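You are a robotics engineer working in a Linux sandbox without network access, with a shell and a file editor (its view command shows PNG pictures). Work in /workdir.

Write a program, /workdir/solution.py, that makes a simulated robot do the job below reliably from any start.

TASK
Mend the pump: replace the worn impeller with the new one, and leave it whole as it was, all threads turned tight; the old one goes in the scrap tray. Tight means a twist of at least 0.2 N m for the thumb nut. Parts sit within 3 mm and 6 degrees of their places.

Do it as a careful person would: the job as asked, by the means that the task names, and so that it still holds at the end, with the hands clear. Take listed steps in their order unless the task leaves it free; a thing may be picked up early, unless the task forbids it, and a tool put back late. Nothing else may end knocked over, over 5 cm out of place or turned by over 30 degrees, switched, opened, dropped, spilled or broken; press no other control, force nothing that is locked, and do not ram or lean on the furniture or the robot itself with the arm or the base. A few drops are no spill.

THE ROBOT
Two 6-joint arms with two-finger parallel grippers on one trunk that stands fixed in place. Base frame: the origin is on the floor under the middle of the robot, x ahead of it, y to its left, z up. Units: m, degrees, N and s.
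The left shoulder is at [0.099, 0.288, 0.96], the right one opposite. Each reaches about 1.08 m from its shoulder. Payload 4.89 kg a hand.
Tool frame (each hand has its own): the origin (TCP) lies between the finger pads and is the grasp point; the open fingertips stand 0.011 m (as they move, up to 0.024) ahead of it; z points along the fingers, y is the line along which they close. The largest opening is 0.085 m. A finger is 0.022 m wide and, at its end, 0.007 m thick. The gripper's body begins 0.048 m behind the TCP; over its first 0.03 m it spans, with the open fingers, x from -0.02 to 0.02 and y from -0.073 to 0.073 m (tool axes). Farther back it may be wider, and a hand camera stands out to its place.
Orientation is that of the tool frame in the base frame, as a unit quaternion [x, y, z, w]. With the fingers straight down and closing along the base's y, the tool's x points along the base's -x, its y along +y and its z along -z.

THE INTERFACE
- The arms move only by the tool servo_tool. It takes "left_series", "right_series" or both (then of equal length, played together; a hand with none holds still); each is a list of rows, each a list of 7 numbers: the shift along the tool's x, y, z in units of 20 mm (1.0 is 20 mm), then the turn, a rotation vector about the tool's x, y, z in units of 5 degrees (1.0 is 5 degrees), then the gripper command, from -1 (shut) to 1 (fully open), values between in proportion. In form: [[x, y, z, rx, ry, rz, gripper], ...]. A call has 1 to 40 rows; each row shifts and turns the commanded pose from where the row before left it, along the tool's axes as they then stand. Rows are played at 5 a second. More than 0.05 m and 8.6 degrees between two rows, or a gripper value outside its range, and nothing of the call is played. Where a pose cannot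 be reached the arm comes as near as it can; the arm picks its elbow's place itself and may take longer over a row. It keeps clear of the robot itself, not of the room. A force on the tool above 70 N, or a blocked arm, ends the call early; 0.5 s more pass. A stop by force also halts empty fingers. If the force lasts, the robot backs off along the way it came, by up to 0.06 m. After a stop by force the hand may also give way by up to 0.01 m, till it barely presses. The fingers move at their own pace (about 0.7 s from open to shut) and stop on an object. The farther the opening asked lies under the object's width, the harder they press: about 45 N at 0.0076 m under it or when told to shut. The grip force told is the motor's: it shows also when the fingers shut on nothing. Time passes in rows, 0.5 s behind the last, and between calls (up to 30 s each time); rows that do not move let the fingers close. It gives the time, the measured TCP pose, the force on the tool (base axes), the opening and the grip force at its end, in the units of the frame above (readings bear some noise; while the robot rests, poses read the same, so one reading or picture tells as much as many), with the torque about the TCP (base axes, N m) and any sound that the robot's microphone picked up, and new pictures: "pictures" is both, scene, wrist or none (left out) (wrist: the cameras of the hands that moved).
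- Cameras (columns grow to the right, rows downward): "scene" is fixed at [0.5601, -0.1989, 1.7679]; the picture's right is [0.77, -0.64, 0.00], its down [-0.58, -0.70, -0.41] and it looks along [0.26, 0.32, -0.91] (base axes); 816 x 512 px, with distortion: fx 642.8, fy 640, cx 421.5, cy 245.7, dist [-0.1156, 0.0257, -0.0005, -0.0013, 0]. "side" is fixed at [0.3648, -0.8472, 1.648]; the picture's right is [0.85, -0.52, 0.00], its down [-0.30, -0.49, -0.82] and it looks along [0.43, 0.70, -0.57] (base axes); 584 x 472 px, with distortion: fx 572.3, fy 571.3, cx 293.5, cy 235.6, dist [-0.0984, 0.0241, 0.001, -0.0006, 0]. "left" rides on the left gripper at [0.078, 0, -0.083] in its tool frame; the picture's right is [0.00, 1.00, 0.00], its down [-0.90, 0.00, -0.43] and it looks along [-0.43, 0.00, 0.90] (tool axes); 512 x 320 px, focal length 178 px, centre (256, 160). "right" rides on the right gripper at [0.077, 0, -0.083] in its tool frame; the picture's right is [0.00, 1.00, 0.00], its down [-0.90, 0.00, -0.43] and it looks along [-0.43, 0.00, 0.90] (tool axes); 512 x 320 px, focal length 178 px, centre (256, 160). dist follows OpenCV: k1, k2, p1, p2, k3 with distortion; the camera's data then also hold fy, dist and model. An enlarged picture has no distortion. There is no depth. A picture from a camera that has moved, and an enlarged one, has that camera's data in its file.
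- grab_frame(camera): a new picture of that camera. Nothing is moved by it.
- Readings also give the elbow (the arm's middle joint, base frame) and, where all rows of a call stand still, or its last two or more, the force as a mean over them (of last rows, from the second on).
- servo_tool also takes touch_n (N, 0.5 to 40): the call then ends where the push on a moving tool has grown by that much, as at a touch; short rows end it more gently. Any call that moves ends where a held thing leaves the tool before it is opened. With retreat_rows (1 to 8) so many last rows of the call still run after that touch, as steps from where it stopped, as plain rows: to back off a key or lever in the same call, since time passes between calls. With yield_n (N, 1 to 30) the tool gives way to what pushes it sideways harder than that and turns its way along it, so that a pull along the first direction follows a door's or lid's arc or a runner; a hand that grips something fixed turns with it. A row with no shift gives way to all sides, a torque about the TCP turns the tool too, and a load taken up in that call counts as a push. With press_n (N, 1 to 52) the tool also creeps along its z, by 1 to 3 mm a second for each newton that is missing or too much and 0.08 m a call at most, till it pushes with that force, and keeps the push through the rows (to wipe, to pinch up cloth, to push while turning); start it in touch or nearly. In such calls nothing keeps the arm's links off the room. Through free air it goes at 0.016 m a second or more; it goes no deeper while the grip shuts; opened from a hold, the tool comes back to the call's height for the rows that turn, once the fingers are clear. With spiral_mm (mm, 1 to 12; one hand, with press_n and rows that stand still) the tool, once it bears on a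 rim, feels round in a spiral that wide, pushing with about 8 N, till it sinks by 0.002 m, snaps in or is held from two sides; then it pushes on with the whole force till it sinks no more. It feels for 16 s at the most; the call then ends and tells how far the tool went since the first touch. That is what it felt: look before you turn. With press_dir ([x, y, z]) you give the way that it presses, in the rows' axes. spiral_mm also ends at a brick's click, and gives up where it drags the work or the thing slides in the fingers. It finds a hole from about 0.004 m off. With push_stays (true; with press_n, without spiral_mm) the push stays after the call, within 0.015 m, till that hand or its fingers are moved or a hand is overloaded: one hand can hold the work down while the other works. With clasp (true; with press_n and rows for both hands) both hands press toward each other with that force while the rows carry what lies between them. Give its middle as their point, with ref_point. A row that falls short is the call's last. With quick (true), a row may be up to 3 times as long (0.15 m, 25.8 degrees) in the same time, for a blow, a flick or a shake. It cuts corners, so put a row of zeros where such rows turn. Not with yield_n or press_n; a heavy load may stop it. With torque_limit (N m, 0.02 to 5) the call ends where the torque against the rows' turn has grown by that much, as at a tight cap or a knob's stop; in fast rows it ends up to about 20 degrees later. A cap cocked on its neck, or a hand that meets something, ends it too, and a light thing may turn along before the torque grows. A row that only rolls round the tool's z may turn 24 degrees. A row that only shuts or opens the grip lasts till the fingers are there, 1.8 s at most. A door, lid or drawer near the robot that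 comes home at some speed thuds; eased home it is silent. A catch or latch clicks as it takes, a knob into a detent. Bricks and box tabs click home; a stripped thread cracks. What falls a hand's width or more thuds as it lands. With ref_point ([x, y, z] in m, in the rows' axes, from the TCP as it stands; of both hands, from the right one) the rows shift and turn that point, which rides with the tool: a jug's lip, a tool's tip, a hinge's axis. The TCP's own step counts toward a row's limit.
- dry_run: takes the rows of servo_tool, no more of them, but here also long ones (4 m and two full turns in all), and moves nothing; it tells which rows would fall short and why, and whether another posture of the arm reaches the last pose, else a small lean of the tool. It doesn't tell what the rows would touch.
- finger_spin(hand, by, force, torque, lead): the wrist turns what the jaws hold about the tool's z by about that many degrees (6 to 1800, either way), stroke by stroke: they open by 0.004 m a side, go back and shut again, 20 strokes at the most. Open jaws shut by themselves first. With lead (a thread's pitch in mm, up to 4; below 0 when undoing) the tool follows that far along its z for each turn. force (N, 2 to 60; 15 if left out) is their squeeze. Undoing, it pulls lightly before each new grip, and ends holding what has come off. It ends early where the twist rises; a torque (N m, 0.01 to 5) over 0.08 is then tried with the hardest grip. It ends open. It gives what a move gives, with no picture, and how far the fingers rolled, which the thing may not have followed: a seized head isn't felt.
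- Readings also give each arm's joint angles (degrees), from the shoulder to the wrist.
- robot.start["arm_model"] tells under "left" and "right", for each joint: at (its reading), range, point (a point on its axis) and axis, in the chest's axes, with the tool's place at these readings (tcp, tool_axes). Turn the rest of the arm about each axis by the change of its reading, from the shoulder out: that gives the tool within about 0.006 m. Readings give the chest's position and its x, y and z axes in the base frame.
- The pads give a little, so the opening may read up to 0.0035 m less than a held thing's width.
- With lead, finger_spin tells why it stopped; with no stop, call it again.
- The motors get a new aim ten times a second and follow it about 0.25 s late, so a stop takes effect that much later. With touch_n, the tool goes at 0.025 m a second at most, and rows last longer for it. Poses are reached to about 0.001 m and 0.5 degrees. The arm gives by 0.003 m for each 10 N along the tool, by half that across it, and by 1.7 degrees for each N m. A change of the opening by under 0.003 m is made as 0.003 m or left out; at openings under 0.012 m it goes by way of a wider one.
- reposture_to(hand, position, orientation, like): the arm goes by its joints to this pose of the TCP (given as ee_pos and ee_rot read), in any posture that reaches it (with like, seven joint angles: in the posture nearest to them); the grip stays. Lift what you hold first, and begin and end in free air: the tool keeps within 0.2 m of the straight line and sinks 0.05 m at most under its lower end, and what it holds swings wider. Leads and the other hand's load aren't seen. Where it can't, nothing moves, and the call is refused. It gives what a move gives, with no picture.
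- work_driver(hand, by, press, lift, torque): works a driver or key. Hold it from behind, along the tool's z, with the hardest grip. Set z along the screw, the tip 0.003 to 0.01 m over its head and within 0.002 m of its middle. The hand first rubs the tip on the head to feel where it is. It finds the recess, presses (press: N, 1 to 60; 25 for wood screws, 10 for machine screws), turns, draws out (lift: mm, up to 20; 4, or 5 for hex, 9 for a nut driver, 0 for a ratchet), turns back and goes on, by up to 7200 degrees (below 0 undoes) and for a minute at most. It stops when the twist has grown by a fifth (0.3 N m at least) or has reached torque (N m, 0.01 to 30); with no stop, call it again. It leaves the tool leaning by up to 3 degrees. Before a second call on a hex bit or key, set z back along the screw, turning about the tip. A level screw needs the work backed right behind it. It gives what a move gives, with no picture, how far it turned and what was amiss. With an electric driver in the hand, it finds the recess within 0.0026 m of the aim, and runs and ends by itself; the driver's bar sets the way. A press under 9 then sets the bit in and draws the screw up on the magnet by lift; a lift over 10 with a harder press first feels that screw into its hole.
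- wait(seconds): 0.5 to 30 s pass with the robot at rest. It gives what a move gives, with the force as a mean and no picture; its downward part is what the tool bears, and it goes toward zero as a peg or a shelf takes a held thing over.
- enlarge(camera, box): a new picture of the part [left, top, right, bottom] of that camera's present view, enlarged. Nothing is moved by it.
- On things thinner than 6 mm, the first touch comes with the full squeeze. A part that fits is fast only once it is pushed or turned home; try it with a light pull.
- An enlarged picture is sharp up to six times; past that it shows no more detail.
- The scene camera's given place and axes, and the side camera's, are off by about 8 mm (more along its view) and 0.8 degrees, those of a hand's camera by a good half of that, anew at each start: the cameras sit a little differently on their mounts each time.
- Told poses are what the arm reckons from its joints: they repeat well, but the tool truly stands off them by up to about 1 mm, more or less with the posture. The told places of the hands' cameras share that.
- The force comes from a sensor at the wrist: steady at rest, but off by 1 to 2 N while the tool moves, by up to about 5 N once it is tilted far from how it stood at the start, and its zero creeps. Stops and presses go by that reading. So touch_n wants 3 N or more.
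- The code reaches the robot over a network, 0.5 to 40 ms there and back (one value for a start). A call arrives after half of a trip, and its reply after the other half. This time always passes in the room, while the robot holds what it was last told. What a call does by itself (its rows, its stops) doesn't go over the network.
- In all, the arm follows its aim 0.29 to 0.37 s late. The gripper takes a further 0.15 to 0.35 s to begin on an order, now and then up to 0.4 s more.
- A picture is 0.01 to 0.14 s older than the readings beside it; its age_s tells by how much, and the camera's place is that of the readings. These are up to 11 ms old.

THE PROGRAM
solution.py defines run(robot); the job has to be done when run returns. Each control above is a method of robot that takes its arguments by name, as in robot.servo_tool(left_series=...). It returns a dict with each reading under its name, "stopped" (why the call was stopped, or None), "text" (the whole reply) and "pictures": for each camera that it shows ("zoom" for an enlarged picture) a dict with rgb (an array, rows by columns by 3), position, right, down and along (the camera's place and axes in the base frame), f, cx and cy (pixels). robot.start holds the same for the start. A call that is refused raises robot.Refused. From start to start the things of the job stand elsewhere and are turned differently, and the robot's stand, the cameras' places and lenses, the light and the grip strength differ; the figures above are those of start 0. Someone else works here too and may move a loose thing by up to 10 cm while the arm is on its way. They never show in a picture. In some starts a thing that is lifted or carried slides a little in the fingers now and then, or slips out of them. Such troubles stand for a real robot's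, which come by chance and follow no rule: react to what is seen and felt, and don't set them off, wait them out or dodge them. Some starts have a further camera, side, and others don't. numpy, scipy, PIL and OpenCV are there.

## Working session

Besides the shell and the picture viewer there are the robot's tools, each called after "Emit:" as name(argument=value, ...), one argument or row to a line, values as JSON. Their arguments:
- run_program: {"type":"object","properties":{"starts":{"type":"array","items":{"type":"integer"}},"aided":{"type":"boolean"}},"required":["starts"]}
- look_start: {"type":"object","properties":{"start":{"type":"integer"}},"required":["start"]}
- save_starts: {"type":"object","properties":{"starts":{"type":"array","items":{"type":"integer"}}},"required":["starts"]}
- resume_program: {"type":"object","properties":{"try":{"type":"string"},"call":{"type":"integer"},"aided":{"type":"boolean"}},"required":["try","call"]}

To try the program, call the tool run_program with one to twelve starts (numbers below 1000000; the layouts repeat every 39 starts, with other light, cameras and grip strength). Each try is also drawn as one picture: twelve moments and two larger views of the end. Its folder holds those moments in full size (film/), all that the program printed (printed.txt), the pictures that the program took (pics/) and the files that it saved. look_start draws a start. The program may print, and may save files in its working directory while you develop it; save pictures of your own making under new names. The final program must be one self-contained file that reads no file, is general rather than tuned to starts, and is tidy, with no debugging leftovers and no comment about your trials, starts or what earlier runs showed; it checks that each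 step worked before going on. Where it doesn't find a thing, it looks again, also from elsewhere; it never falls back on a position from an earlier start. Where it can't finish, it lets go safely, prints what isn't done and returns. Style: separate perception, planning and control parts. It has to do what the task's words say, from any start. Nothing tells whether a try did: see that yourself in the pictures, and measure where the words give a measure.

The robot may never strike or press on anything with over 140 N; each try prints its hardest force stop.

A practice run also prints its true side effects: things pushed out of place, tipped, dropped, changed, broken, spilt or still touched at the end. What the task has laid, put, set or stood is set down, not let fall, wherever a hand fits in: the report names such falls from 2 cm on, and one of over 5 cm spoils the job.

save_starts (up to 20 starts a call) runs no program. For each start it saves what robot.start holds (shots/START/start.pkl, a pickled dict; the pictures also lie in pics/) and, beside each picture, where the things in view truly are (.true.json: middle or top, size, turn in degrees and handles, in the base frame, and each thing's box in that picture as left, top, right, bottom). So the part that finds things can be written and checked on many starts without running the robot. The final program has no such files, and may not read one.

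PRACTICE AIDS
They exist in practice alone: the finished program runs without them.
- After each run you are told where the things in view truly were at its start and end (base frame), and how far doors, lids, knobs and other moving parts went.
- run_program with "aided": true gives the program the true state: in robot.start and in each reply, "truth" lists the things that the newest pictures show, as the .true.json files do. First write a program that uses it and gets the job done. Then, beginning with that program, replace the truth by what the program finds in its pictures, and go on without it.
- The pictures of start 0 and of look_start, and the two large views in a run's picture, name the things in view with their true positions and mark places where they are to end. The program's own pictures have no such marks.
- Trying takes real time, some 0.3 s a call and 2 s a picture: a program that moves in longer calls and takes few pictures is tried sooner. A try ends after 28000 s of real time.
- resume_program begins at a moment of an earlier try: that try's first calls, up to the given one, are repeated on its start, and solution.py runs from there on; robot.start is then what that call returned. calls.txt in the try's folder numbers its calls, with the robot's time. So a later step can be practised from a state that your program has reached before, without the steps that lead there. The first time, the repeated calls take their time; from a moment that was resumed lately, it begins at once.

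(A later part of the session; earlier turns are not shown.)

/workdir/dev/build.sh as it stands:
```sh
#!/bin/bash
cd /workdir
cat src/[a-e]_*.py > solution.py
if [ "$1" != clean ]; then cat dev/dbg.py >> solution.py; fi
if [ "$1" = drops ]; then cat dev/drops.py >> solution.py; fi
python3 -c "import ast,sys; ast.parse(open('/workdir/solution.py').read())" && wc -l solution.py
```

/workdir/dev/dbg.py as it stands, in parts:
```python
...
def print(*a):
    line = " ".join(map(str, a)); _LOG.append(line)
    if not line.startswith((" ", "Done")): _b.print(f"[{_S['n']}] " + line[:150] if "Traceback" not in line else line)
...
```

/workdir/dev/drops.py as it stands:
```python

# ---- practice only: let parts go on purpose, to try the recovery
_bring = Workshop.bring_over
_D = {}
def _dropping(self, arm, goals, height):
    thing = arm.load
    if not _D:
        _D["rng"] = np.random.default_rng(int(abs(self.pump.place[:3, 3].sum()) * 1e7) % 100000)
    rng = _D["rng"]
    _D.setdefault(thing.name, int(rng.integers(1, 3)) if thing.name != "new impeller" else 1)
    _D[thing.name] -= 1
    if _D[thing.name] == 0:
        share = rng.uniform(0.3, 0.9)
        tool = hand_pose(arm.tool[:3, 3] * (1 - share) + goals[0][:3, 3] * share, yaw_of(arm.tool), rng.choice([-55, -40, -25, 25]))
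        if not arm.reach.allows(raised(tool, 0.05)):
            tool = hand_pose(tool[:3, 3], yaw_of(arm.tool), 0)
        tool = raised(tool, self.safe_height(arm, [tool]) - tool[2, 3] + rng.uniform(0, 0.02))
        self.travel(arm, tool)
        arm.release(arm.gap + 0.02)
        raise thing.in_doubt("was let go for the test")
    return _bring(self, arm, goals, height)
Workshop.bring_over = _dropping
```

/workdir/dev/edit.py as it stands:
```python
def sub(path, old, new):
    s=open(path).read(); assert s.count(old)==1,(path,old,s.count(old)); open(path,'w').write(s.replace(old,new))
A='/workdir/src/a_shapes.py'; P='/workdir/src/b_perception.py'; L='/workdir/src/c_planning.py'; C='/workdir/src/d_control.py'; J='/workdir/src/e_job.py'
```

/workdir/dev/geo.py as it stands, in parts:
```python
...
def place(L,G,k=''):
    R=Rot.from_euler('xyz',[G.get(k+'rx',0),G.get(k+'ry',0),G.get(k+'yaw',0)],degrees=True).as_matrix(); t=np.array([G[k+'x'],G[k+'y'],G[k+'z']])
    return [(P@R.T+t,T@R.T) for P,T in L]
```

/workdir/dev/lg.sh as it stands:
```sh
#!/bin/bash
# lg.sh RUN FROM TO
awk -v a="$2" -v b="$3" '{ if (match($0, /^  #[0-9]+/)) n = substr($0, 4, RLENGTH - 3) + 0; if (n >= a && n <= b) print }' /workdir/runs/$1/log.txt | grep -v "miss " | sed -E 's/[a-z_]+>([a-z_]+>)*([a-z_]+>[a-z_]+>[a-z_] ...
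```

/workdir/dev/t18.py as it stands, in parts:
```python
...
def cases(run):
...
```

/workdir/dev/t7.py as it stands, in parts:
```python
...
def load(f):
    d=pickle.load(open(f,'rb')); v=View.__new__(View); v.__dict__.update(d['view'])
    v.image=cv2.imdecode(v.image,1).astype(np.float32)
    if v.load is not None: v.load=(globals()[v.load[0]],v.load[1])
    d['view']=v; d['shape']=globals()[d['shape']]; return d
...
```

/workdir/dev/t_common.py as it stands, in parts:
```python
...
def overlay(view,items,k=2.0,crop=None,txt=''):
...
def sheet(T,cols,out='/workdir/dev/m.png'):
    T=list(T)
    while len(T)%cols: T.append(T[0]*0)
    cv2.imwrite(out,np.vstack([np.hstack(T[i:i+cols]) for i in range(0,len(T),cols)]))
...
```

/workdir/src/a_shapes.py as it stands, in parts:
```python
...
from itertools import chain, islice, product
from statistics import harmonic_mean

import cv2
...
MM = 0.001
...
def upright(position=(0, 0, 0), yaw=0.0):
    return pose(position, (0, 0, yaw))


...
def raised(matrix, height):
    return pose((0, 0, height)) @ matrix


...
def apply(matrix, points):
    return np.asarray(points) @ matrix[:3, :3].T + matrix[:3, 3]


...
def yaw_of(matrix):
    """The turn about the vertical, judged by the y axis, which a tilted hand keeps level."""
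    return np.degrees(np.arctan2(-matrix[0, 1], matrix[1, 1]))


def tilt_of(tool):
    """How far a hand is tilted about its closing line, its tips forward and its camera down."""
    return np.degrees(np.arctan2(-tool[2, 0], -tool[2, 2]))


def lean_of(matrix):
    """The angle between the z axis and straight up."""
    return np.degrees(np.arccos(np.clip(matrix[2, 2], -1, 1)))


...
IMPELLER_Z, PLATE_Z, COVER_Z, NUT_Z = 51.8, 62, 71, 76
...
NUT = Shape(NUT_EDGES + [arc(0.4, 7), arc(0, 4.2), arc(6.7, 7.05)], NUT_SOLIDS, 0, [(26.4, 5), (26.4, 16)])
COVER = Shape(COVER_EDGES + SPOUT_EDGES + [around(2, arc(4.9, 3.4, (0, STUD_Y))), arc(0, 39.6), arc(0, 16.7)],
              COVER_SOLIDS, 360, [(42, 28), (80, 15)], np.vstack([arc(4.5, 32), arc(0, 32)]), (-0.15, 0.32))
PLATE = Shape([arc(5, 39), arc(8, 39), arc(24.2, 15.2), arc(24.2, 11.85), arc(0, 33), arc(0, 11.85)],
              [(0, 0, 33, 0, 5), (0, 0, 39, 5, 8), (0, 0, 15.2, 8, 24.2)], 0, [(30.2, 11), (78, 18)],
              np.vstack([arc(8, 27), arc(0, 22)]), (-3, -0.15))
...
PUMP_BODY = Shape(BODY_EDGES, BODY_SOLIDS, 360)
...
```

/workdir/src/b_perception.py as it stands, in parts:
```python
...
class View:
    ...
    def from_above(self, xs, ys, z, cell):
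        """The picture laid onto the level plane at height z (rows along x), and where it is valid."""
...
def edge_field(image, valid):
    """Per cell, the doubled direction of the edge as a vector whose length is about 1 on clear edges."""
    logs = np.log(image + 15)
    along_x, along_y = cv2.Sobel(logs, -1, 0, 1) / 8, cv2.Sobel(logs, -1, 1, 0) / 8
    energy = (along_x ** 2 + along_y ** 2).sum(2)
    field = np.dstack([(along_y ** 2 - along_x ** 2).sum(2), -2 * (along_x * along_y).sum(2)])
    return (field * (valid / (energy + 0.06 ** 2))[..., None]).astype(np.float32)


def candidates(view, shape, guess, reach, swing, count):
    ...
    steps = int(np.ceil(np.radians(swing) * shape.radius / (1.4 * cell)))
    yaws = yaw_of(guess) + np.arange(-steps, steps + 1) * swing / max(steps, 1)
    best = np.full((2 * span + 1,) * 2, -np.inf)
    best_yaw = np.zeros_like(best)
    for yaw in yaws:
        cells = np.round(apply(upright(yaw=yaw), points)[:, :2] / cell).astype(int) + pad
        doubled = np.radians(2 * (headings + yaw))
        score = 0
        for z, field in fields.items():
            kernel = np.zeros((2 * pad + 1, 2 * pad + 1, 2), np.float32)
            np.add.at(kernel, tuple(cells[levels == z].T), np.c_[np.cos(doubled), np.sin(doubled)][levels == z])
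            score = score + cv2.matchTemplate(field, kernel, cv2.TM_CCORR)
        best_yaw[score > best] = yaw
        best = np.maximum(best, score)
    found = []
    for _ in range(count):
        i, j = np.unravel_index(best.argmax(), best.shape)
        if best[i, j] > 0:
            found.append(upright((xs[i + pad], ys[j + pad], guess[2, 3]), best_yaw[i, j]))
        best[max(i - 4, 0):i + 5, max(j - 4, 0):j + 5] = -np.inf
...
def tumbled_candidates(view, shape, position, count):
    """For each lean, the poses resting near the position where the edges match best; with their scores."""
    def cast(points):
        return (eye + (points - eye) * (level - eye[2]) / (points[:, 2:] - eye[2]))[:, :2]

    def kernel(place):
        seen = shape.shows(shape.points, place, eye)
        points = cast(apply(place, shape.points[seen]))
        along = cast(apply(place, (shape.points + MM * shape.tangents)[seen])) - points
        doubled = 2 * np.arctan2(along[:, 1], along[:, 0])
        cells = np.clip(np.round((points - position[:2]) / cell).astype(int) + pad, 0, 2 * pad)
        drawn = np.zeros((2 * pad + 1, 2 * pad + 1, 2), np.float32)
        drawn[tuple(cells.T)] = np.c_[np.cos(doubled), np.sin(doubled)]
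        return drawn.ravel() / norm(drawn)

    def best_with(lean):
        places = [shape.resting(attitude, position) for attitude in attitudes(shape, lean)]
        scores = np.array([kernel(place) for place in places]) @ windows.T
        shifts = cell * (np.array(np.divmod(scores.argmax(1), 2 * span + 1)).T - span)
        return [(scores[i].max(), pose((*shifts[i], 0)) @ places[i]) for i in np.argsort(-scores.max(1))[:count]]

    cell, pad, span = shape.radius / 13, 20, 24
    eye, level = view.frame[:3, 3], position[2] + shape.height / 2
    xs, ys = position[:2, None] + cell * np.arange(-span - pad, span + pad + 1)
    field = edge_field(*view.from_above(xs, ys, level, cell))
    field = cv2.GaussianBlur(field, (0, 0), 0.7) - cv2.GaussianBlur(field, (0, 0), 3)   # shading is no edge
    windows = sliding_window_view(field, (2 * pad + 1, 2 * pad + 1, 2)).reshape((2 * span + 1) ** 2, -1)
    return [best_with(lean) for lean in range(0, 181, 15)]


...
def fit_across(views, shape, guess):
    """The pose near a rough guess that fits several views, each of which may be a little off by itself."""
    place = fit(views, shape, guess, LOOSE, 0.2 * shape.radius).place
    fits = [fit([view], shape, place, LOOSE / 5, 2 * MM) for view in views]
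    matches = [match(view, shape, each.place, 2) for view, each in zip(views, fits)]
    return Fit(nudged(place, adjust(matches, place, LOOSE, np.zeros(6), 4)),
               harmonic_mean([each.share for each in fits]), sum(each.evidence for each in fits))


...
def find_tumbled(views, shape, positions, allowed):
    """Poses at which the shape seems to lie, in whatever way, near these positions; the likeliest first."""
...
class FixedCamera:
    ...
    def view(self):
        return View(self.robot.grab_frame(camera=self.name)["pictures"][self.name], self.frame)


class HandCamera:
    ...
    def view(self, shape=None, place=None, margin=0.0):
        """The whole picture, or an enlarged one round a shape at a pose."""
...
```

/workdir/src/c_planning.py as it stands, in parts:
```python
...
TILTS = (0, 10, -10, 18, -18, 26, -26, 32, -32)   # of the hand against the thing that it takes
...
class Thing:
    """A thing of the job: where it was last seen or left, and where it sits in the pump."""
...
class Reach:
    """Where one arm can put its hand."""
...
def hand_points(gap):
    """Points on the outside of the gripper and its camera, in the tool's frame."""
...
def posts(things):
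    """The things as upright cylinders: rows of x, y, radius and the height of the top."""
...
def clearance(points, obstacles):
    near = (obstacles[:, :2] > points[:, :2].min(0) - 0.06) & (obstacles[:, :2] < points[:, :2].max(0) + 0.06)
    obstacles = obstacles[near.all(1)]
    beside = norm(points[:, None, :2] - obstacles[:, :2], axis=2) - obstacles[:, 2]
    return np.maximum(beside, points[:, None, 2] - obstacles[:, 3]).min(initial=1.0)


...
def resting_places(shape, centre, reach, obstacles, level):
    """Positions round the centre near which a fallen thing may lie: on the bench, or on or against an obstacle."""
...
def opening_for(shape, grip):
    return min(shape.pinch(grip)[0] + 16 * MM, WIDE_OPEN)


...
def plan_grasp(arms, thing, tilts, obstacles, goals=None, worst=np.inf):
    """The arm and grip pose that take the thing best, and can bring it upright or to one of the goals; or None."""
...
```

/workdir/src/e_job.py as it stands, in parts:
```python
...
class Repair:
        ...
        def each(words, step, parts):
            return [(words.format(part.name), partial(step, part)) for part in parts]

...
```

```bash
cd /workdir/dev; export OMP_NUM_THREADS=1 OPENBLAS_NUM_THREADS=1; cat > e20.py <<'EOF'
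from edit import *
sub(P,"    field = np.dstack([(along_y","    doubled = np.dstack([(along_y")
sub(P,"    return (field * (valid","    return (doubled * (valid")
sub(P,"for z, field in fields.items():","for z, edges in fields.items():")
sub(P,"cv2.matchTemplate(field, kernel","cv2.matchTemplate(edges, kernel")
sub(P,'''    field = edge_field(*view.from_above(xs, ys, level, cell))
    field = cv2.GaussianBlur(field, (0, 0), 0.7) - cv2.GaussianBlur(field, (0, 0), 3)   # shading is no edge
    windows = sliding_window_view(field,''','''    edges = edge_field(*view.from_above(xs, ys, level, cell))
    edges = cv2.GaussianBlur(edges, (0, 0), 0.7) - cv2.GaussianBlur(edges, (0, 0), 3)   # shading is no edge
    windows = sliding_window_view(edges,''')
EOF
python3 e20.py; cat > t26.py <<'EOF'
exec(open('/workdir/dev/t_common.py').read())
start=pickle.load(open('/workdir/shots/9/start.pkl','rb'))
class A: pass
arms=[]
for s in ('left','right'):
    a=A(); a.reach=Reach(start,s); a.side=s; arms.append(a)
pump=upright((.885,.26,.7246))
things=[Thing('p',PUMP_BODY,pump),Thing('c',COVER,raised(pump,COVER_Z*MM)),Thing('pl',PLATE,raised(pump,PLATE_Z*MM))]
ob=posts(things)
for xy,z in (((.8743,.1454),0),((.885,.15),0),((.885,.185),.008),((.83,.26),.008),((.83,.21),.008),((.79,.26),0),((.94,.2),.008),((.885,.375),0)):
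    th=Thing('n',NUT,upright((*xy,.7246+z)))
    out=[]
    for k in range(3):
        arm,grip=plan_grasp(arms,th,TILTS,ob); tool=th.place@grip
        b=hand_points(opening_for(NUT,grip))
        out.append(f"{arm.side[0]} yaw {yaw_of(tool):.0f} tilt {tilt_of(tool):.0f} clear {1000*clearance(apply(tool,b[b[:,2]>-.01]),ob):.0f}/{1000*clearance(apply(tool,b[b[:,2]<=-.01]),ob):.0f}")
        th.blocked.append(tool)
    print(xy,' | '.join(out))
EOF
python3 t26.py; python3 names.py | grep -v "unused local"
```

```text
(0.8743, 0.1454) l yaw 90 tilt 0 clear 7/17 | l yaw 45 tilt 0 clear -1/16 | l yaw -90 tilt -18 clear 6/21
(0.885, 0.15) l yaw 90 tilt 0 clear 2/17 | l yaw -90 tilt -18 clear 5/18 | l yaw 45 tilt 10 clear -1/14
(0.885, 0.185) l yaw 90 tilt 0 clear -3/-4 | l yaw -90 tilt -32 clear -4/9 | l yaw 45 tilt 0 clear -6/-4
(0.83, 0.26) l yaw -0 tilt 0 clear -4/-4 | l yaw -15 tilt 32 clear -8/6 | l yaw 30 tilt 32 clear -10/4
(0.83, 0.21) l yaw 30 tilt 18 clear 6/18 | l yaw 75 tilt 0 clear 7/2 | l yaw -135 tilt -32 clear 6/18
(0.79, 0.26) l yaw -0 tilt 10 clear 2/21 | l yaw -45 tilt 18 clear 2/19 | l yaw 45 tilt 18 clear 2/19
(0.94, 0.2) l yaw 135 tilt 0 clear 7/6 | l yaw -15 tilt 0 clear 7/1 | l yaw -90 tilt 0 clear 7/-0
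(0.885, 0.375) l yaw -90 tilt 0 clear 7/17 | l yaw 90 tilt -18 clear 6/21 | l yaw -45 tilt 10 clear 0/17
unused run
```

```bash
cd /workdir/dev; export OMP_NUM_THREADS=1 OPENBLAS_NUM_THREADS=1; timeout 570 python3 t19.py insp 2>&1 | tail -30 | cut -c1-170
```

```text
017_start41 175 NUT insp MISS ['false'] [1] (array([0.75, 0.33, 0.74]), 42.0) 4.5
017_start41 584 PLATE insp MISS ['LEAN'] [151] (array([0.83, 0.22, 0.79]), 29.0) 8.3
statistics.py:613: RuntimeWarning: divide by zero encountered in scalar divide
  T, total, count = _sum(w / x if w else 0 for w, x in zip(weights, data))
017_start41 623 PLATE insp MISS [] [] (array([0.83, 0.22, 0.79]), 29.0) 8.3
statistics.py:613: RuntimeWarning: divide by zero encountered in scalar divide
  T, total, count = _sum(w / x if w else 0 for w, x in zip(weights, data))
017_start46 318 PLATE insp MISS [] [] (array([0.83, 0.22, 0.79]), 29.0) 6.3
017_start46 326 PLATE insp MISS [] [] (array([0.83, 0.22, 0.79]), 29.0) 5.9
017_start46 347 PLATE insp MISS [] [] (array([0.83, 0.22, 0.79]), 29.0) 6.2
017_start46 359 PLATE insp MISS [] [] (array([0.83, 0.22, 0.79]), 29.0) 6.5
017_start46 376 PLATE insp MISS [] [] (array([0.83, 0.22, 0.79]), 29.0) 6.3
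017_start46 383 PLATE insp MISS [] [] (array([0.83, 0.22, 0.79]), 29.0) 6.6
('COVER', True, np.False_, 'ok') 8
('COVER', True, True, 'ok') 4
('NEW_IMPELLER', True, np.False_, 'ok') 3
('NEW_IMPELLER', True, True, 'ok') 12
('NUT', True, True, 'MISS') 1
('NUT', True, True, 'ok') 9
('PLATE', True, False, 'ok') 3
('PLATE', True, True, 'MISS') 8
('PLATE', True, True, 'ok') 16
('WORN_IMPELLER', True, True, 'ok') 14
```

```bash
cd /workdir/dev; export OMP_NUM_THREADS=1 OPENBLAS_NUM_THREADS=1; cat > e21.py <<'EOF'
from edit import *
sub(A,'from statistics import harmonic_mean\n','')
sub(P,"harmonic_mean([each.share for each in fits])","np.prod([each.share for each in fits]) ** (1 / len(fits))")
EOF
python3 e21.py; cat > t27.py <<'EOF'
from t7 import *
C=pickle.load(open('/workdir/dev/cases.pkl','rb'))
obst=posts([Thing('p',PUMP_BODY,upright((.835,.16,.7246)))])
T=[]
for c in C:
    if c['insp'] and c['shape']=='PLATE' and (c['run'],c['call']) in (('017_start41',584),('017_start41',623),('017_start46',318),('017_start46',347)):
        views=[load(f)['view'] for f in c['files']]; old=np.array(load(c['files'][0])['more'][0])
        pos=resting_places(PLATE,old[0],0,obst,.7246)
        ps=list(islice(find_tumbled(views,PLATE,pos,lambda p:True),3))
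        print(c['run'],c['call'],c['truth'],[round(p[2],3) for p in pos],[((apply(p,PLATE.middle)*1000).round().tolist(),round(lean_of(p))) for p in ps],flush=True)
        if len(T)<4: T+=[cv2.resize(overlay(v,[(PLATE,ps[0] if ps else None)],1.0),(560,350)) for v in views]
sheet(T,2)
EOF
python3 t27.py
```

```text
017_start41 584 (array([0.83, 0.22, 0.79]), 29.0) [np.float64(0.725), np.float64(0.736), np.float64(0.748), np.float64(0.76), np.float64(0.771), np.float64(0.795), np.float64(0.818)] [([834.0, 222.0, 793.0], 29)]
017_start41 623 (array([0.83, 0.22, 0.79]), 29.0) [np.float64(0.725), np.float64(0.736), np.float64(0.748), np.float64(0.76), np.float64(0.771), np.float64(0.795), np.float64(0.818)] [([834.0, 222.0, 793.0], 30)]
017_start46 318 (array([0.83, 0.22, 0.79]), 29.0) [np.float64(0.725), np.float64(0.736), np.float64(0.748), np.float64(0.76), np.float64(0.771), np.float64(0.795), np.float64(0.818)] [([835.0, 220.0, 793.0], 29)]
017_start46 347 (array([0.83, 0.22, 0.79]), 29.0) [np.float64(0.725), np.float64(0.736), np.float64(0.748), np.float64(0.76), np.float64(0.771), np.float64(0.795), np.float64(0.818)] [([835.0, 220.0, 793.0], 29)]
```

View /workdir/dev/m.png

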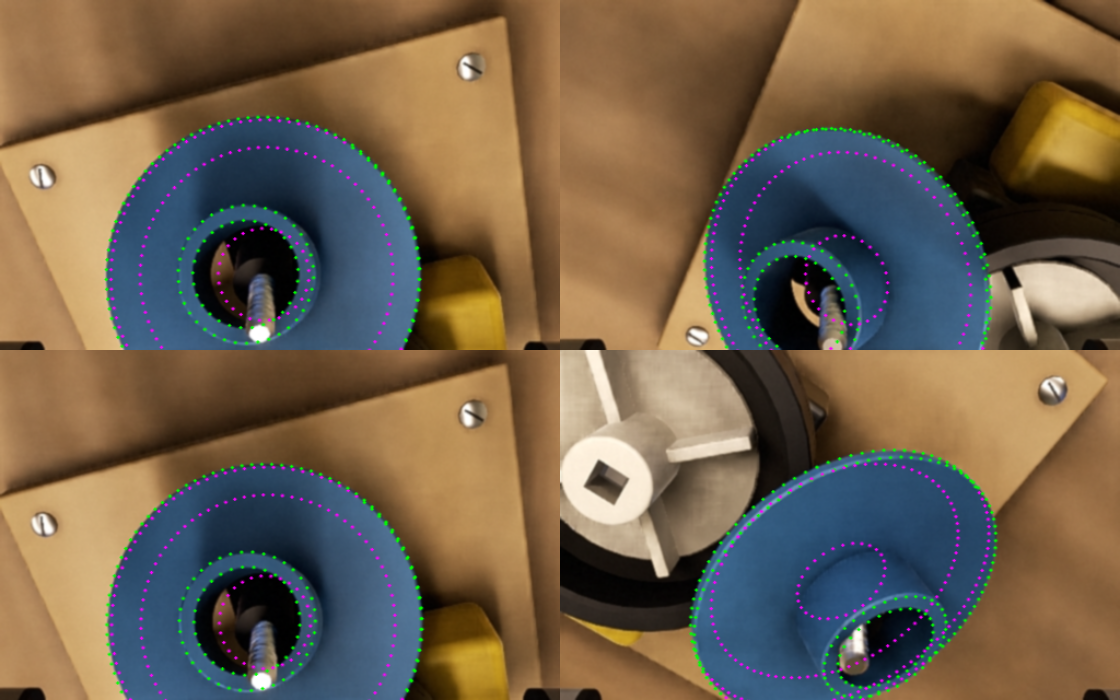

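```bash
cd /workdir; python3 dev/names.py | grep -v "unused local"; cp -r src dev/src_021; dev/build.sh drops
```

```text
unused run
1842 solution.py
```

Emit:
run_program(
  starts=[48,49,51,52,53,56],
  aided=true,
)

```text
start 48: the program ran to its end; ended at 407 s after 210 calls; force stops 0; side effects: none; picture: runs/021_start48/film.png
truly, at the start (base frame, m): new impeller middle [0.897, 0.02, 0.739], turned -52.0 degrees; inlet plate middle [0.885, 0.26, 0.799], turned -90.0 degrees; pump cover middle [0.879, 0.26, 0.821], turned -90.0 degrees; thumb nut middle [0.885, 0.32, 0.809], turned -90.0 degrees; thumb nut middle [0.885, 0.2, 0.809], turned -90.0 degrees; scrap tray top [0.905, -0.18, 0.729], turned -90.0 degrees
truly, at the end (base frame, m): new impeller middle [0.897, 0.02, 0.739], turned -52.0 degrees; inlet plate middle [0.885, 0.26, 0.799], turned -90.0 degrees; pump cover middle [0.878, 0.259, 0.821], turned -90.0 degrees; thumb nut middle [0.865, 0.421, 0.733], turned 132.0 degrees; thumb nut middle [0.864, 0.098, 0.733], turned 168.0 degrees; scrap tray top [0.905, -0.18, 0.729], turned -90.0 degrees; scrap tray middle [0.905, -0.18, 0.737], turned -90.0 degrees; leaflet middle [1.122, 0.187, 0.858], turned -98.0 degrees
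[71] Setback: the first nut was let go for the test.
[73] Looking for the first nut.
[82] The first nut lies tilted by 43 degrees.
[142] Setback: the second nut was let go for the test.
[144] Looking for the second nut.
[160] The second nut lies tilted by 91 degrees.
[178] Looking for the second nut.
[182] Setback: the left hand did not get where it should.
[184] Setback: the left hand did not get where it should.
[186] Setback: the left hand did not get where it should.
[188] Setback: the left hand did not get where it should.
[190] Setback: the left hand did not get where it should.
[192] Setback: the left hand did not get where it should.
[194] Setback: the left hand did not get where it should.
[194] Giving up, as there were too many setbacks. Not done: take off the second nut; take off the cover; take off the inlet plate; put the worn impeller in 
[196] Setback: the left hand did not get where it should.
[198] Setback: the left hand did not get where it should.
[200] Setback: the left hand did not get where it should.
[202] Setback: the left hand did not get where it should.
[204] Setback: the left hand did not get where it should.
[206] Setback: the left hand did not get where it should.
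[208] Setback: the left hand did not get where it should.
[210] Setback: the left hand did not get where it should.
[210] The hand could not be taken away, as there were too many setbacks.
[210] sim 407.4 real 664 calls 210

start 49: the program ran to its end; ended at 1105 s after 607 calls; force stops 0; side effects: none; picture: runs/021_start49/film.png
truly, at the start (base frame, m): new impeller middle [0.888, -0.019, 0.739], turned 14.0 degrees; pump cover middle [0.879, 0.11, 0.821], turned -90.0 degrees; thumb nut middle [0.885, 0.17, 0.809], turned -90.0 degrees; thumb nut middle [0.885, 0.05, 0.809], turned -90.0 degrees; scrap tray top [0.803, -0.24, 0.729], turned -107.0 degrees; scrap tray middle [0.803, -0.24, 0.737], turned -107.0 degrees
truly, at the end (base frame, m): new impeller middle [0.885, 0.11, 0.791], turned 0.0 degrees; inlet plate middle [0.885, 0.11, 0.799], turned -76.0 degrees; pump cover middle [0.879, 0.109, 0.821], turned -90.0 degrees; thumb nut middle [0.885, 0.17, 0.81], turned 12.0 degrees; thumb nut middle [0.885, 0.05, 0.809], turned -53.0 degrees; worn impeller middle [0.802, -0.239, 0.743], turned -90.0 degrees; scrap tray top [0.803, -0.24, 0.729], turned -107.0 degrees
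[72] Setback: the first nut was let go for the test.
[74] Looking for the first nut.
[85] The first nut lies tilted by 180 degrees.
[103] Looking for the first nut.
[110] The first nut lies tilted by 90 degrees.
[127] Looking for the first nut.
[178] Setback: the second nut was let go for the test.
[180] Looking for the second nut.
[236] Setback: the cover was let go for the test.
[238] Looking for the cover.
[315] Setback: the worn impeller was let go for the test.
[317] Looking for the worn impeller.
[357] Setback: the new impeller was let go for the test.
[359] Looking for the new impeller.
[365] The new impeller lies tilted by 18 degrees.
[413] Setback: the inlet plate was let go for the test.
[415] Looking for the inlet plate.
[607] sim 1104.6 real 1872 calls 607

start 51: the program ran to its end; ended at 1860 s after 625 calls; force stops 0; side effects: none; picture: runs/021_start51/film.png
truly, at the start (base frame, m): new impeller middle [0.945, -0.057, 0.739], turned 136.0 degrees; pump cover middle [0.829, 0.06, 0.821], turned -90.0 degrees; thumb nut middle [0.835, 0.12, 0.809], turned -90.0 degrees; thumb nut middle [0.835, 0.0, 0.809], turned -90.0 degrees; scrap tray top [0.83, -0.286, 0.729], turned 155.0 degrees; scrap tray middle [0.83, -0.286, 0.737], turned 155.0 degrees
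truly, at the end (base frame, m): new impeller middle [0.945, -0.057, 0.739], turned 136.0 degrees; inlet plate middle [0.835, 0.06, 0.8], turned -90.0 degrees; pump cover middle [0.828, 0.059, 0.821], turned -90.0 degrees; thumb nut middle [0.653, 0.467, 0.739], turned -38.0 degrees; thumb nut middle [0.835, 0.0, 0.809], turned -90.0 degrees; scrap tray top [0.83, -0.286, 0.729], turned 155.0 degrees
[71] Setback: the first nut was let go for the test.
[73] Looking for the first nut.
[147] Setback: the first nut is not to be found.
[148] Looking for the first nut.
[214] Setback: the first nut is not to be found.
[215] Looking for the first nut.
[291] Setback: the first nut is not to be found.
[292] Looking for the first nut.
[378] Setback: the first nut is not to be found.
[379] Looking for the first nut.
[456] Setback: the first nut is not to be found.
[457] Looking for the first nut.
[541] Setback: the first nut is not to be found.
[542] Looking for the first nut.
[623] Setback: the first nut is not to be found.
[623] Giving up, as there were too many setbacks. Not done: take off the first nut; take off the second nut; take off the cover; take off the inlet plate; p
[625] sim 1859.8 real 2832 calls 625

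start 52: the program ran to its end; ended at 1139 s after 561 calls; force stops 0; side effects: none; picture: runs/021_start52/film.png
truly, at the start (base frame, m): new impeller middle [0.74, 0.031, 0.739], turned 6.0 degrees; inlet plate middle [0.835, 0.16, 0.799], turned -90.0 degrees; pump cover middle [0.829, 0.16, 0.821], turned -90.0 degrees; thumb nut middle [0.835, 0.22, 0.809], turned -90.0 degrees; thumb nut middle [0.835, 0.1, 0.809], turned -90.0 degrees; scrap tray top [0.907, -0.057, 0.729], turned 126.0 degrees
truly, at the end (base frame, m): new impeller middle [0.835, 0.16, 0.791], turned -90.0 degrees; inlet plate middle [0.835, 0.16, 0.799], turned -49.0 degrees; pump cover middle [0.829, 0.159, 0.821], turned -90.0 degrees; thumb nut middle [0.835, 0.22, 0.81], turned 135.0 degrees; thumb nut middle [0.835, 0.1, 0.809], turned -87.0 degrees; worn impeller middle [0.907, -0.056, 0.743], turned -75.0 degrees; scrap tray top [0.907, -0.057, 0.729], turned 126.0 degrees
[71] Setback: the first nut was let go for the test.
[73] Looking for the first nut.
[78] The first nut lies tilted by 43 degrees.
[137] Setback: the second nut was let go for the test.
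[139] Looking for the second nut.
[146] The second nut lies tilted by 90 degrees.
[196] Setback: the inlet plate was let go for the test.
[198] Looking for the inlet plate.
[203] The inlet plate lies tilted by 9 degrees.
[234] Setback: the worn impeller was let go for the test.
[236] Looking for the worn impeller.
[277] Setback: the new impeller was let go for the test.
[279] Looking for the new impeller.
[322] Setback: the inlet plate is not seen between the fingers.
[324] Looking for the inlet plate.
[367] Setback: the cover was let go for the test.
[369] Looking for the cover.
[384] The cover lies tilted by 179 degrees.
[400] Looking for the cover.
[561] sim 1139.2 real 1984 calls 561

start 53: the program ran to its end; ended at 1400 s after 703 calls; force stops 0; side effects: none; picture: runs/021_start53/film.png
truly, at the start (base frame, m): new impeller middle [0.797, -0.004, 0.739], turned -95.0 degrees; pump cover middle [0.829, 0.16, 0.821], turned -90.0 degrees; thumb nut middle [0.835, 0.22, 0.809], turned -90.0 degrees; thumb nut middle [0.835, 0.1, 0.809], turned -90.0 degrees; scrap tray top [0.855, -0.28, 0.729], turned -90.0 degrees
truly, at the end (base frame, m): new impeller middle [0.835, 0.16, 0.791], turned -90.0 degrees; inlet plate middle [0.835, 0.16, 0.799], turned -89.0 degrees; pump cover middle [0.829, 0.159, 0.821], turned -90.0 degrees; thumb nut middle [0.835, 0.22, 0.81], turned 78.0 degrees; thumb nut middle [0.835, 0.1, 0.809], turned -163.0 degrees; worn impeller middle [0.855, -0.28, 0.743], turned -90.0 degrees; scrap tray top [0.855, -0.28, 0.729], turned -90.0 degrees
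[139] Setback: the cover was let go for the test.
[141] Looking for the cover.
[200] Setback: the worn impeller was let go for the test.
[202] Looking for the worn impeller.
[242] Setback: the new impeller was let go for the test.
[244] Looking for the new impeller.
[293] The new impeller lies tilted by 128 degrees.
[310] Looking for the new impeller.
[335] Looking for the new impeller.
[374] Setback: the inlet plate was let go for the test.
[376] Looking for the inlet plate.
[381] The inlet plate lies tilted by 10 degrees.
[450] Setback: the first nut was let go for the test.
[452] Looking for the first nut.
[467] The first nut lies tilted by 89 degrees.
[485] Looking for the first nut.
[541] Setback: the second nut was let go for the test.
[543] Looking for the second nut.
[556] The second nut lies tilted by 179 degrees.
[574] Looking for the second nut.
[581] The second nut lies tilted by 90 degrees.
[703] sim 1399.6 real 2402 calls 703

start 56: the program ran to its end; ended at 1900 s after 648 calls; force stops 0; side effects: pump impeller on the floor; picture: runs/021_start56/film.png
truly, at the start (base frame, m): new impeller middle [0.732, -0.053, 0.739], turned -131.0 degrees; pump cover middle [0.829, 0.16, 0.821], turned -90.0 degrees; thumb nut middle [0.835, 0.22, 0.809], turned -90.0 degrees; thumb nut middle [0.835, 0.1, 0.809], turned -90.0 degrees; scrap tray top [0.855, -0.28, 0.729], turned -90.0 degrees
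truly, at the end (base frame, m): inlet plate middle [0.896, 0.391, 0.737], turned -75.0 degrees; pump cover middle [0.748, 0.448, 0.75], turned -75.0 degrees; thumb nut middle [0.816, 0.333, 0.733], turned -27.0 degrees; thumb nut middle [0.815, 0.0, 0.733], turned -73.0 degrees; worn impeller middle [0.854, -0.279, 0.743], turned -91.0 degrees; scrap tray top [0.855, -0.28, 0.729], turned -90.0 degrees
[67] Setback: the first nut slipped out of the fingers.
[69] Looking for the first nut.
[93] Setback: the first nut was let go for the test.
[95] Looking for the first nut.
[104] The first nut lies tilted by 179 degrees.
[122] Looking for the first nut.
[129] The first nut lies tilted by 90 degrees.
[146] Looking for the first nut.
[200] Setback: the second nut slipped out of the fingers.
[202] Looking for the second nut.
[280] Setback: the worn impeller was let go for the test.
[282] Looking for the worn impeller.
[317] Setback: the new impeller was let go for the test.
[319] Looking for the new impeller.
[362] Setback: the new impeller is not to be found.
[364] Looking for the new impeller.
[412] Setback: the new impeller is not to be found.
[414] Looking for the new impeller.
[457] Setback: the new impeller is not to be found.
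[459] Looking for the new impeller.
[502] Setback: the new impeller is not to be found.
[504] Looking for the new impeller.
[556] Setback: the new impeller is not to be found.
[557] Looking for the new impeller.
[600] Setback: the new impeller is not to be found.
[602] Looking for the new impeller.
[645] Setback: the new impeller is not to be found.
[645] Giving up, as there were too many setbacks. Not done: fit the new impeller; fit the inlet plate; fit the cover; make sure of the inlet plate; start th
[648] sim 1900.1 real 3101 calls 648
```

```bash
cd /workdir; awk '{ if (match($0, /^  #[0-9]+/)) n = substr($0, 4, RLENGTH - 3) + 0; if (n >= 166 && n <= 186) print }' runs/021_start48/log.txt | sed -E 's/[a-z_]+>([a-z_]+>)*([a-z_]+>[a-z_]+>[a-z_]+)/\2/' | cut -c1-420
```

```text
  #166 t352 l 7r {'touch_n': 5.0} p[890.6  69.2 757.3] yaw107.3 lean163.1 j7 127 gap42.4 F[1.  0.  0.4] Tz0.050 grasp>reach_down>feel
  #167 enlarge {'camera': 'left', 'box': [209, 180, 299, 236]} retrieve>grasp>view
    grasp NUT [ 0.4 -0.1 -0.1  0.1  0.   0. ] share 0.92
  #168 t353 l 1r  p[890.6  69.2 757.2] yaw107.3 lean163.1 j7 127 gap26.4 F[ 1.  -0.1  0.5] Tz0.050 grasp>shut_on>set_fingers
  #169 t355 l 5r {'touch_n': 15} p[890.9  69.1 781.6] yaw107.3 lean163.1 j7 127 gap26.4 F[ 0.3 -0.4 -0.2] Tz0.020 grasp>lift>feel
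  #170 t357 l 3r  p[890.8  69.1 813.1] yaw107.3 lean163.1 j7 127 gap26.4 F[ 1.  -0.1 -0.5] Tz0.030 bring_over>travel>move
      miss [-0.1  0.   0.8] [-0. -0. -0.]
  #171 t365 l 40r  p[855.7  90.4 813.5] yaw-135.0 lean120.0 j7 -123 gap26.4 F[ 0.8 -1.9 -1.4] Tz0.260 bring_over>travel>move
  #172 t366 l 1r  p[855.7  90.3 813.2] yaw-135.0 lean120.0 j7 -123 gap26.4 F[ 0.8 -1.8 -1.6] Tz0.250 bring_over>travel>move
      miss [0.6 0.2 0.9] [-0.1  0.1  0. ]
  #173 t367 l 2r  p[855.6  90.2 806.9] yaw-135.0 lean120.0 j7 -123 gap26.4 F[ 0.1 -2.1 -0.8] Tz0.230 bring_over>travel>move
      miss [0.5 0.1 0.1] [-0.1  0.1  0. ]
  #174 enlarge {'camera': 'left', 'box': [205, 177, 303, 239]} check_hold>view_of_load>view
      truth thumb nut [0.866, 0.1, 0.789] yaw 167.0 tilt 18 foot [0.775, 0.803]
    held NUT at [-16.4   0.   22.4] change [-0.5  0.1 -0.2  0.  -0.1  0.4] share 0.96 (3.5s)
  #175 t372 l 2r  p[855.6  90.1 806.7] yaw-135.0 lean119.6 j7 -124 gap26.4 F[ 1.3 -2.1 -0.8] Tz0.330 put_aside>set_down>move
      miss [ 0.4 -0.4 -0.5] [ 0.3  0.  -0.1]
  #176 t376 l 18r {'touch_n': 5.0} p[855.5  90.3 753.3] yaw-135.0 lean119.7 j7 -123 gap26.4 F[ 1.1 -0.7  0.1] Tz0.180 put_aside>set_down>feel STOP row 17 (left hand): touch; the commanded pose now lies on the row's line, as far along as the tool got
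  #177 t377 l 1r  p[855.5  90.3 753.3] yaw-135.0 lean119.7 j7 -123 gap42.4 F[ 0.9 -0.7 -0.9] Tz0.180 set_down>release>set_fingers
  #178 t379 l 5r  p[817.8  53.3 783. ] yaw-135.0 lean119.7 j7 -118 gap42.4 F[ 0.4 -0.8 -1.4] Tz0.130 set_down>back_off>move
      miss [-0.6 -0.4 -0. ] [-0.  0. -0.]
Looking for the second nut.
  #179 t380 l 1r  p[817.8  53.4 783. ] yaw-135.0 lean119.7 j7 -118 gap85.2 F[ 0.6 -0.9 -1.4] Tz0.160 seek>inspect>set_fingers
  #180 t381 l 2r  p[818.   53.4 793.4] yaw-135.0 lean119.7 j7 -118 gap85.2 F[ 0.2 -2.  -1.3] Tz0.220 inspect>travel>move
      miss [ 0.2 -0.  -0.2] [-0.  0.  0.]
  #181 t382 l 29r  p[818.2  53.2 793.6] yaw-134.1 lean120.1 j7 -115 gap85.2 F[ 0.1 -1.5 -0.9] Tz0.160 inspect>travel>move ** left hand out of reach, approached as far as the arm can: row 1 (row 1: the arm would meet the robot's body; short by 0.002 m and 5.0 degrees)
      miss [-46.8 -46.8  -0. ] [  66.6   48.6 -141.3]
  #182 t383 l 29r  p[818.2  53.3 793.6] yaw-134.0 lean120.2 j7 -116 gap85.2 F[ 0.2 -1.5 -0.9] Tz0.170 inspect>travel>move ** left hand out of reach, approached as far as the arm can: row 1 (row 1: the arm would meet the robot's body; short by 0.002 m and 6.0 degrees)
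      miss [-46.8 -46.7  -0. ] [  66.4   48.6 -141.2]
Setback: the left hand did not get where it should.
  #183 t384 l 3r  p[816.8  52.6 794.3] yaw-134.1 lean120.2 j7 -115 gap85.2 F[ 0.4 -1.8 -1.1] Tz0.220 recover>back_off>move ** left hand out of reach, approached as far as the arm can: row 1 (row 1: the arm would meet the robot's body; short by 0.013 m and 0.0 degrees)
      miss [ 16.7  17.9 -14.4] [ 0.1  0.  -0.1]
  #184 t385 l 3r  p[816.8  52.6 794.4] yaw-134.0 lean120.2 j7 -115 gap85.2 F[ 0.5 -1.6 -1.2] Tz0.220 recover>back_off>move ** left hand out of reach, approached as far as the arm can: row 1 (row 1: the arm would meet the robot's body; short by 0.014 m and 0.0 degrees)
      miss [ 16.7  17.9 -14.3] [-0. -0.  0.]
Setback: the left hand did not get where it should.
  #185 t386 l 3r  p[816.8  52.6 794.4] yaw-134.0 lean120.2 j7 -115 gap85.2 F[ 0.6 -1.5 -1.3] Tz0.210 recover>back_off>move ** left hand out of reach, approached as far as the arm can: row 1 (row 1: the arm would meet the robot's body; short by 0.015 m and 0.0 degrees)
      miss [ 18.1  18.6 -15.1] [-0. -0. -0.]
  #186 t387 l 3r  p[816.8  52.6 794.4] yaw-134.1 lean120.2 j7 -115 gap85.2 F[ 0.4 -1.7 -1.2] Tz0.220 recover>back_off>move ** left hand out of reach, approached as far as the arm can: row 1 (row 1: the arm would meet the robot's body; short by 0.015 m and 0.0 degrees)
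      miss [ 18.1  18.6 -15.1] [ 0.1  0.  -0.1]
Setback: the left hand did not get where it should.
```

```bash
cd /workdir; dev/lg.sh 021_start51 66 147 200 | grep -E "truth thumb|tumbled NUT [0-9]{2,3} |also|sightings>travel|Setback|find NUT guess.*724|release" | cut -c1-170 | head -50
```

```text
  #71 t149 l 1r  p[827.3 157.  864. ] yaw156.2 lean179.9 j7 166 gap46.5 F[ 0.  -0.4  0.5] Tz-0.010 set_down>release>set_fingers ** heard: thud
Setback: the first nut was let go for the test.
  #74 t157 l 22r  p[827.1 157.3 934.3] yaw-9.4 lean179.7 j7 -0 gap55.6 F[ 0.  -0.4 -0.2] Tz-0.030 sightings>travel>move
      truth thumb nut [0.653, 0.467, 0.739] yaw -38.0 tilt 90 foot [0.72, 0.757]
    find NUT guess [827.5 157.  724.5   0.    0.  156.2] -> [858.7 104.9 724.4   0.    0.  156.2] share 0.58 (0.4s)
    tumbled NUT 209 places -> (([855.1, 106.3, 743.3]), 'lean', 164, [0.25, -0.13, -0.96]) share [0.59] (16.5s)
    find NUT guess [827.5 157.  724.5   0.    0.  156.2] -> [860.8  -6.1 724.6  -0.    0.  156.2] share 0.85 (0.4s)
    find NUT guess [827.5 157.  724.5   0.    0.  156.2] -> [1192.7   17.1  724.5    0.     0.   156.2] share 0.55 (0.6s)
  #105 t252 l 3r  p[912.3 117.9 881.9] yaw-53.2 lean179.7 j7 -42 gap85.1 F[ 0.4 -0.3 -0.3] Tz-0.030 sightings>travel>move
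  #106 t254 l 6r  p[826.9 276.9 934.9] yaw-91.0 lean179.7 j7 -90 gap85.1 F[ 0.4 -0.5 -0.2] Tz-0.010 sightings>travel>move
    find NUT guess [827.5 157.  724.5   0.    0.  156.2] -> [835.1  45.  724.7  -0.   -0.  156.2] share 0.54 (0.3s)
    tumbled NUT 15 places -> None share [0, 0] (5.4s)
    tumbled NUT 200 places -> None share [0] (6.8s)
  #113 t278 l 18r  p[827.8  37.4 934.1] yaw72.5 lean179.7 j7 90 gap85.1 F[ 0.  -0.1 -0.2] Tz-0.030 sightings>travel>move
    find NUT guess [827.5 157.  724.5   0.    0.  156.2] -> None share 0.00 (0.3s)
    tumbled NUT 221 places -> (([835.6,   2.4, 824.6]), 'lean', 41, [-0.34, -0.56, 0.75]) share [0.62] (13.8s)
    tumbled NUT 10 places -> None share [0, 0] (5.4s)
  #121 t305 l 2r  p[835.7   2.6 874. ] yaw-59.4 lean179.9 j7 -40 gap85.1 F[ 0.2 -0.4 -0.2] Tz-0.020 sightings>travel>move
  #122 t311 l 28r  p[708.4 156.7 933.6] yaw149.1 lean179.9 j7 160 gap85.1 F[ 0.2 -0.6  0. ] Tz-0.020 sightings>travel>move
    find NUT guess [827.5 157.  724.5   0.    0.  156.2] -> None share 0.00 (0.3s)
    tumbled NUT 203 places -> None share [0] (5.7s)
  #125 t322 l 19r  p[827.9 456.8 934.3] yaw12.7 lean179.9 j7 0 gap85.1 F[ 0.4 -0.4 -0.2] Tz0.000 sightings>travel>move
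    find NUT guess [827.5 157.  724.5   0.    0.  156.2] -> None share 0.00 (0.2s)
    tumbled NUT 121 places -> None share [0] (6.3s)
  #129 t335 r 15r  p[ 827.2 -142.9  934.3] yaw10.6 lean179.7 j7 -0 gap85.1 F[ 0.7  0.1 -0.1] Tz0.000 sightings>travel>move
    find NUT guess [827.5 157.  724.5   0.    0.  156.2] -> [1100.7 -178.   724.2    0.     0.   156.2] share 0.65 (0.3s)
    also [([835.0, 1.0, 824.0], 86)]
    tumbled NUT 228 places -> (([827.9, -10.8, 822.2]), 'lean', 3, [0.01, 0.05, 1.0]) share [0.71] (12.7s)
    tumbled NUT 10 places -> None share [0, 0] (5.4s)
Setback: the first nut is not to be found.
```

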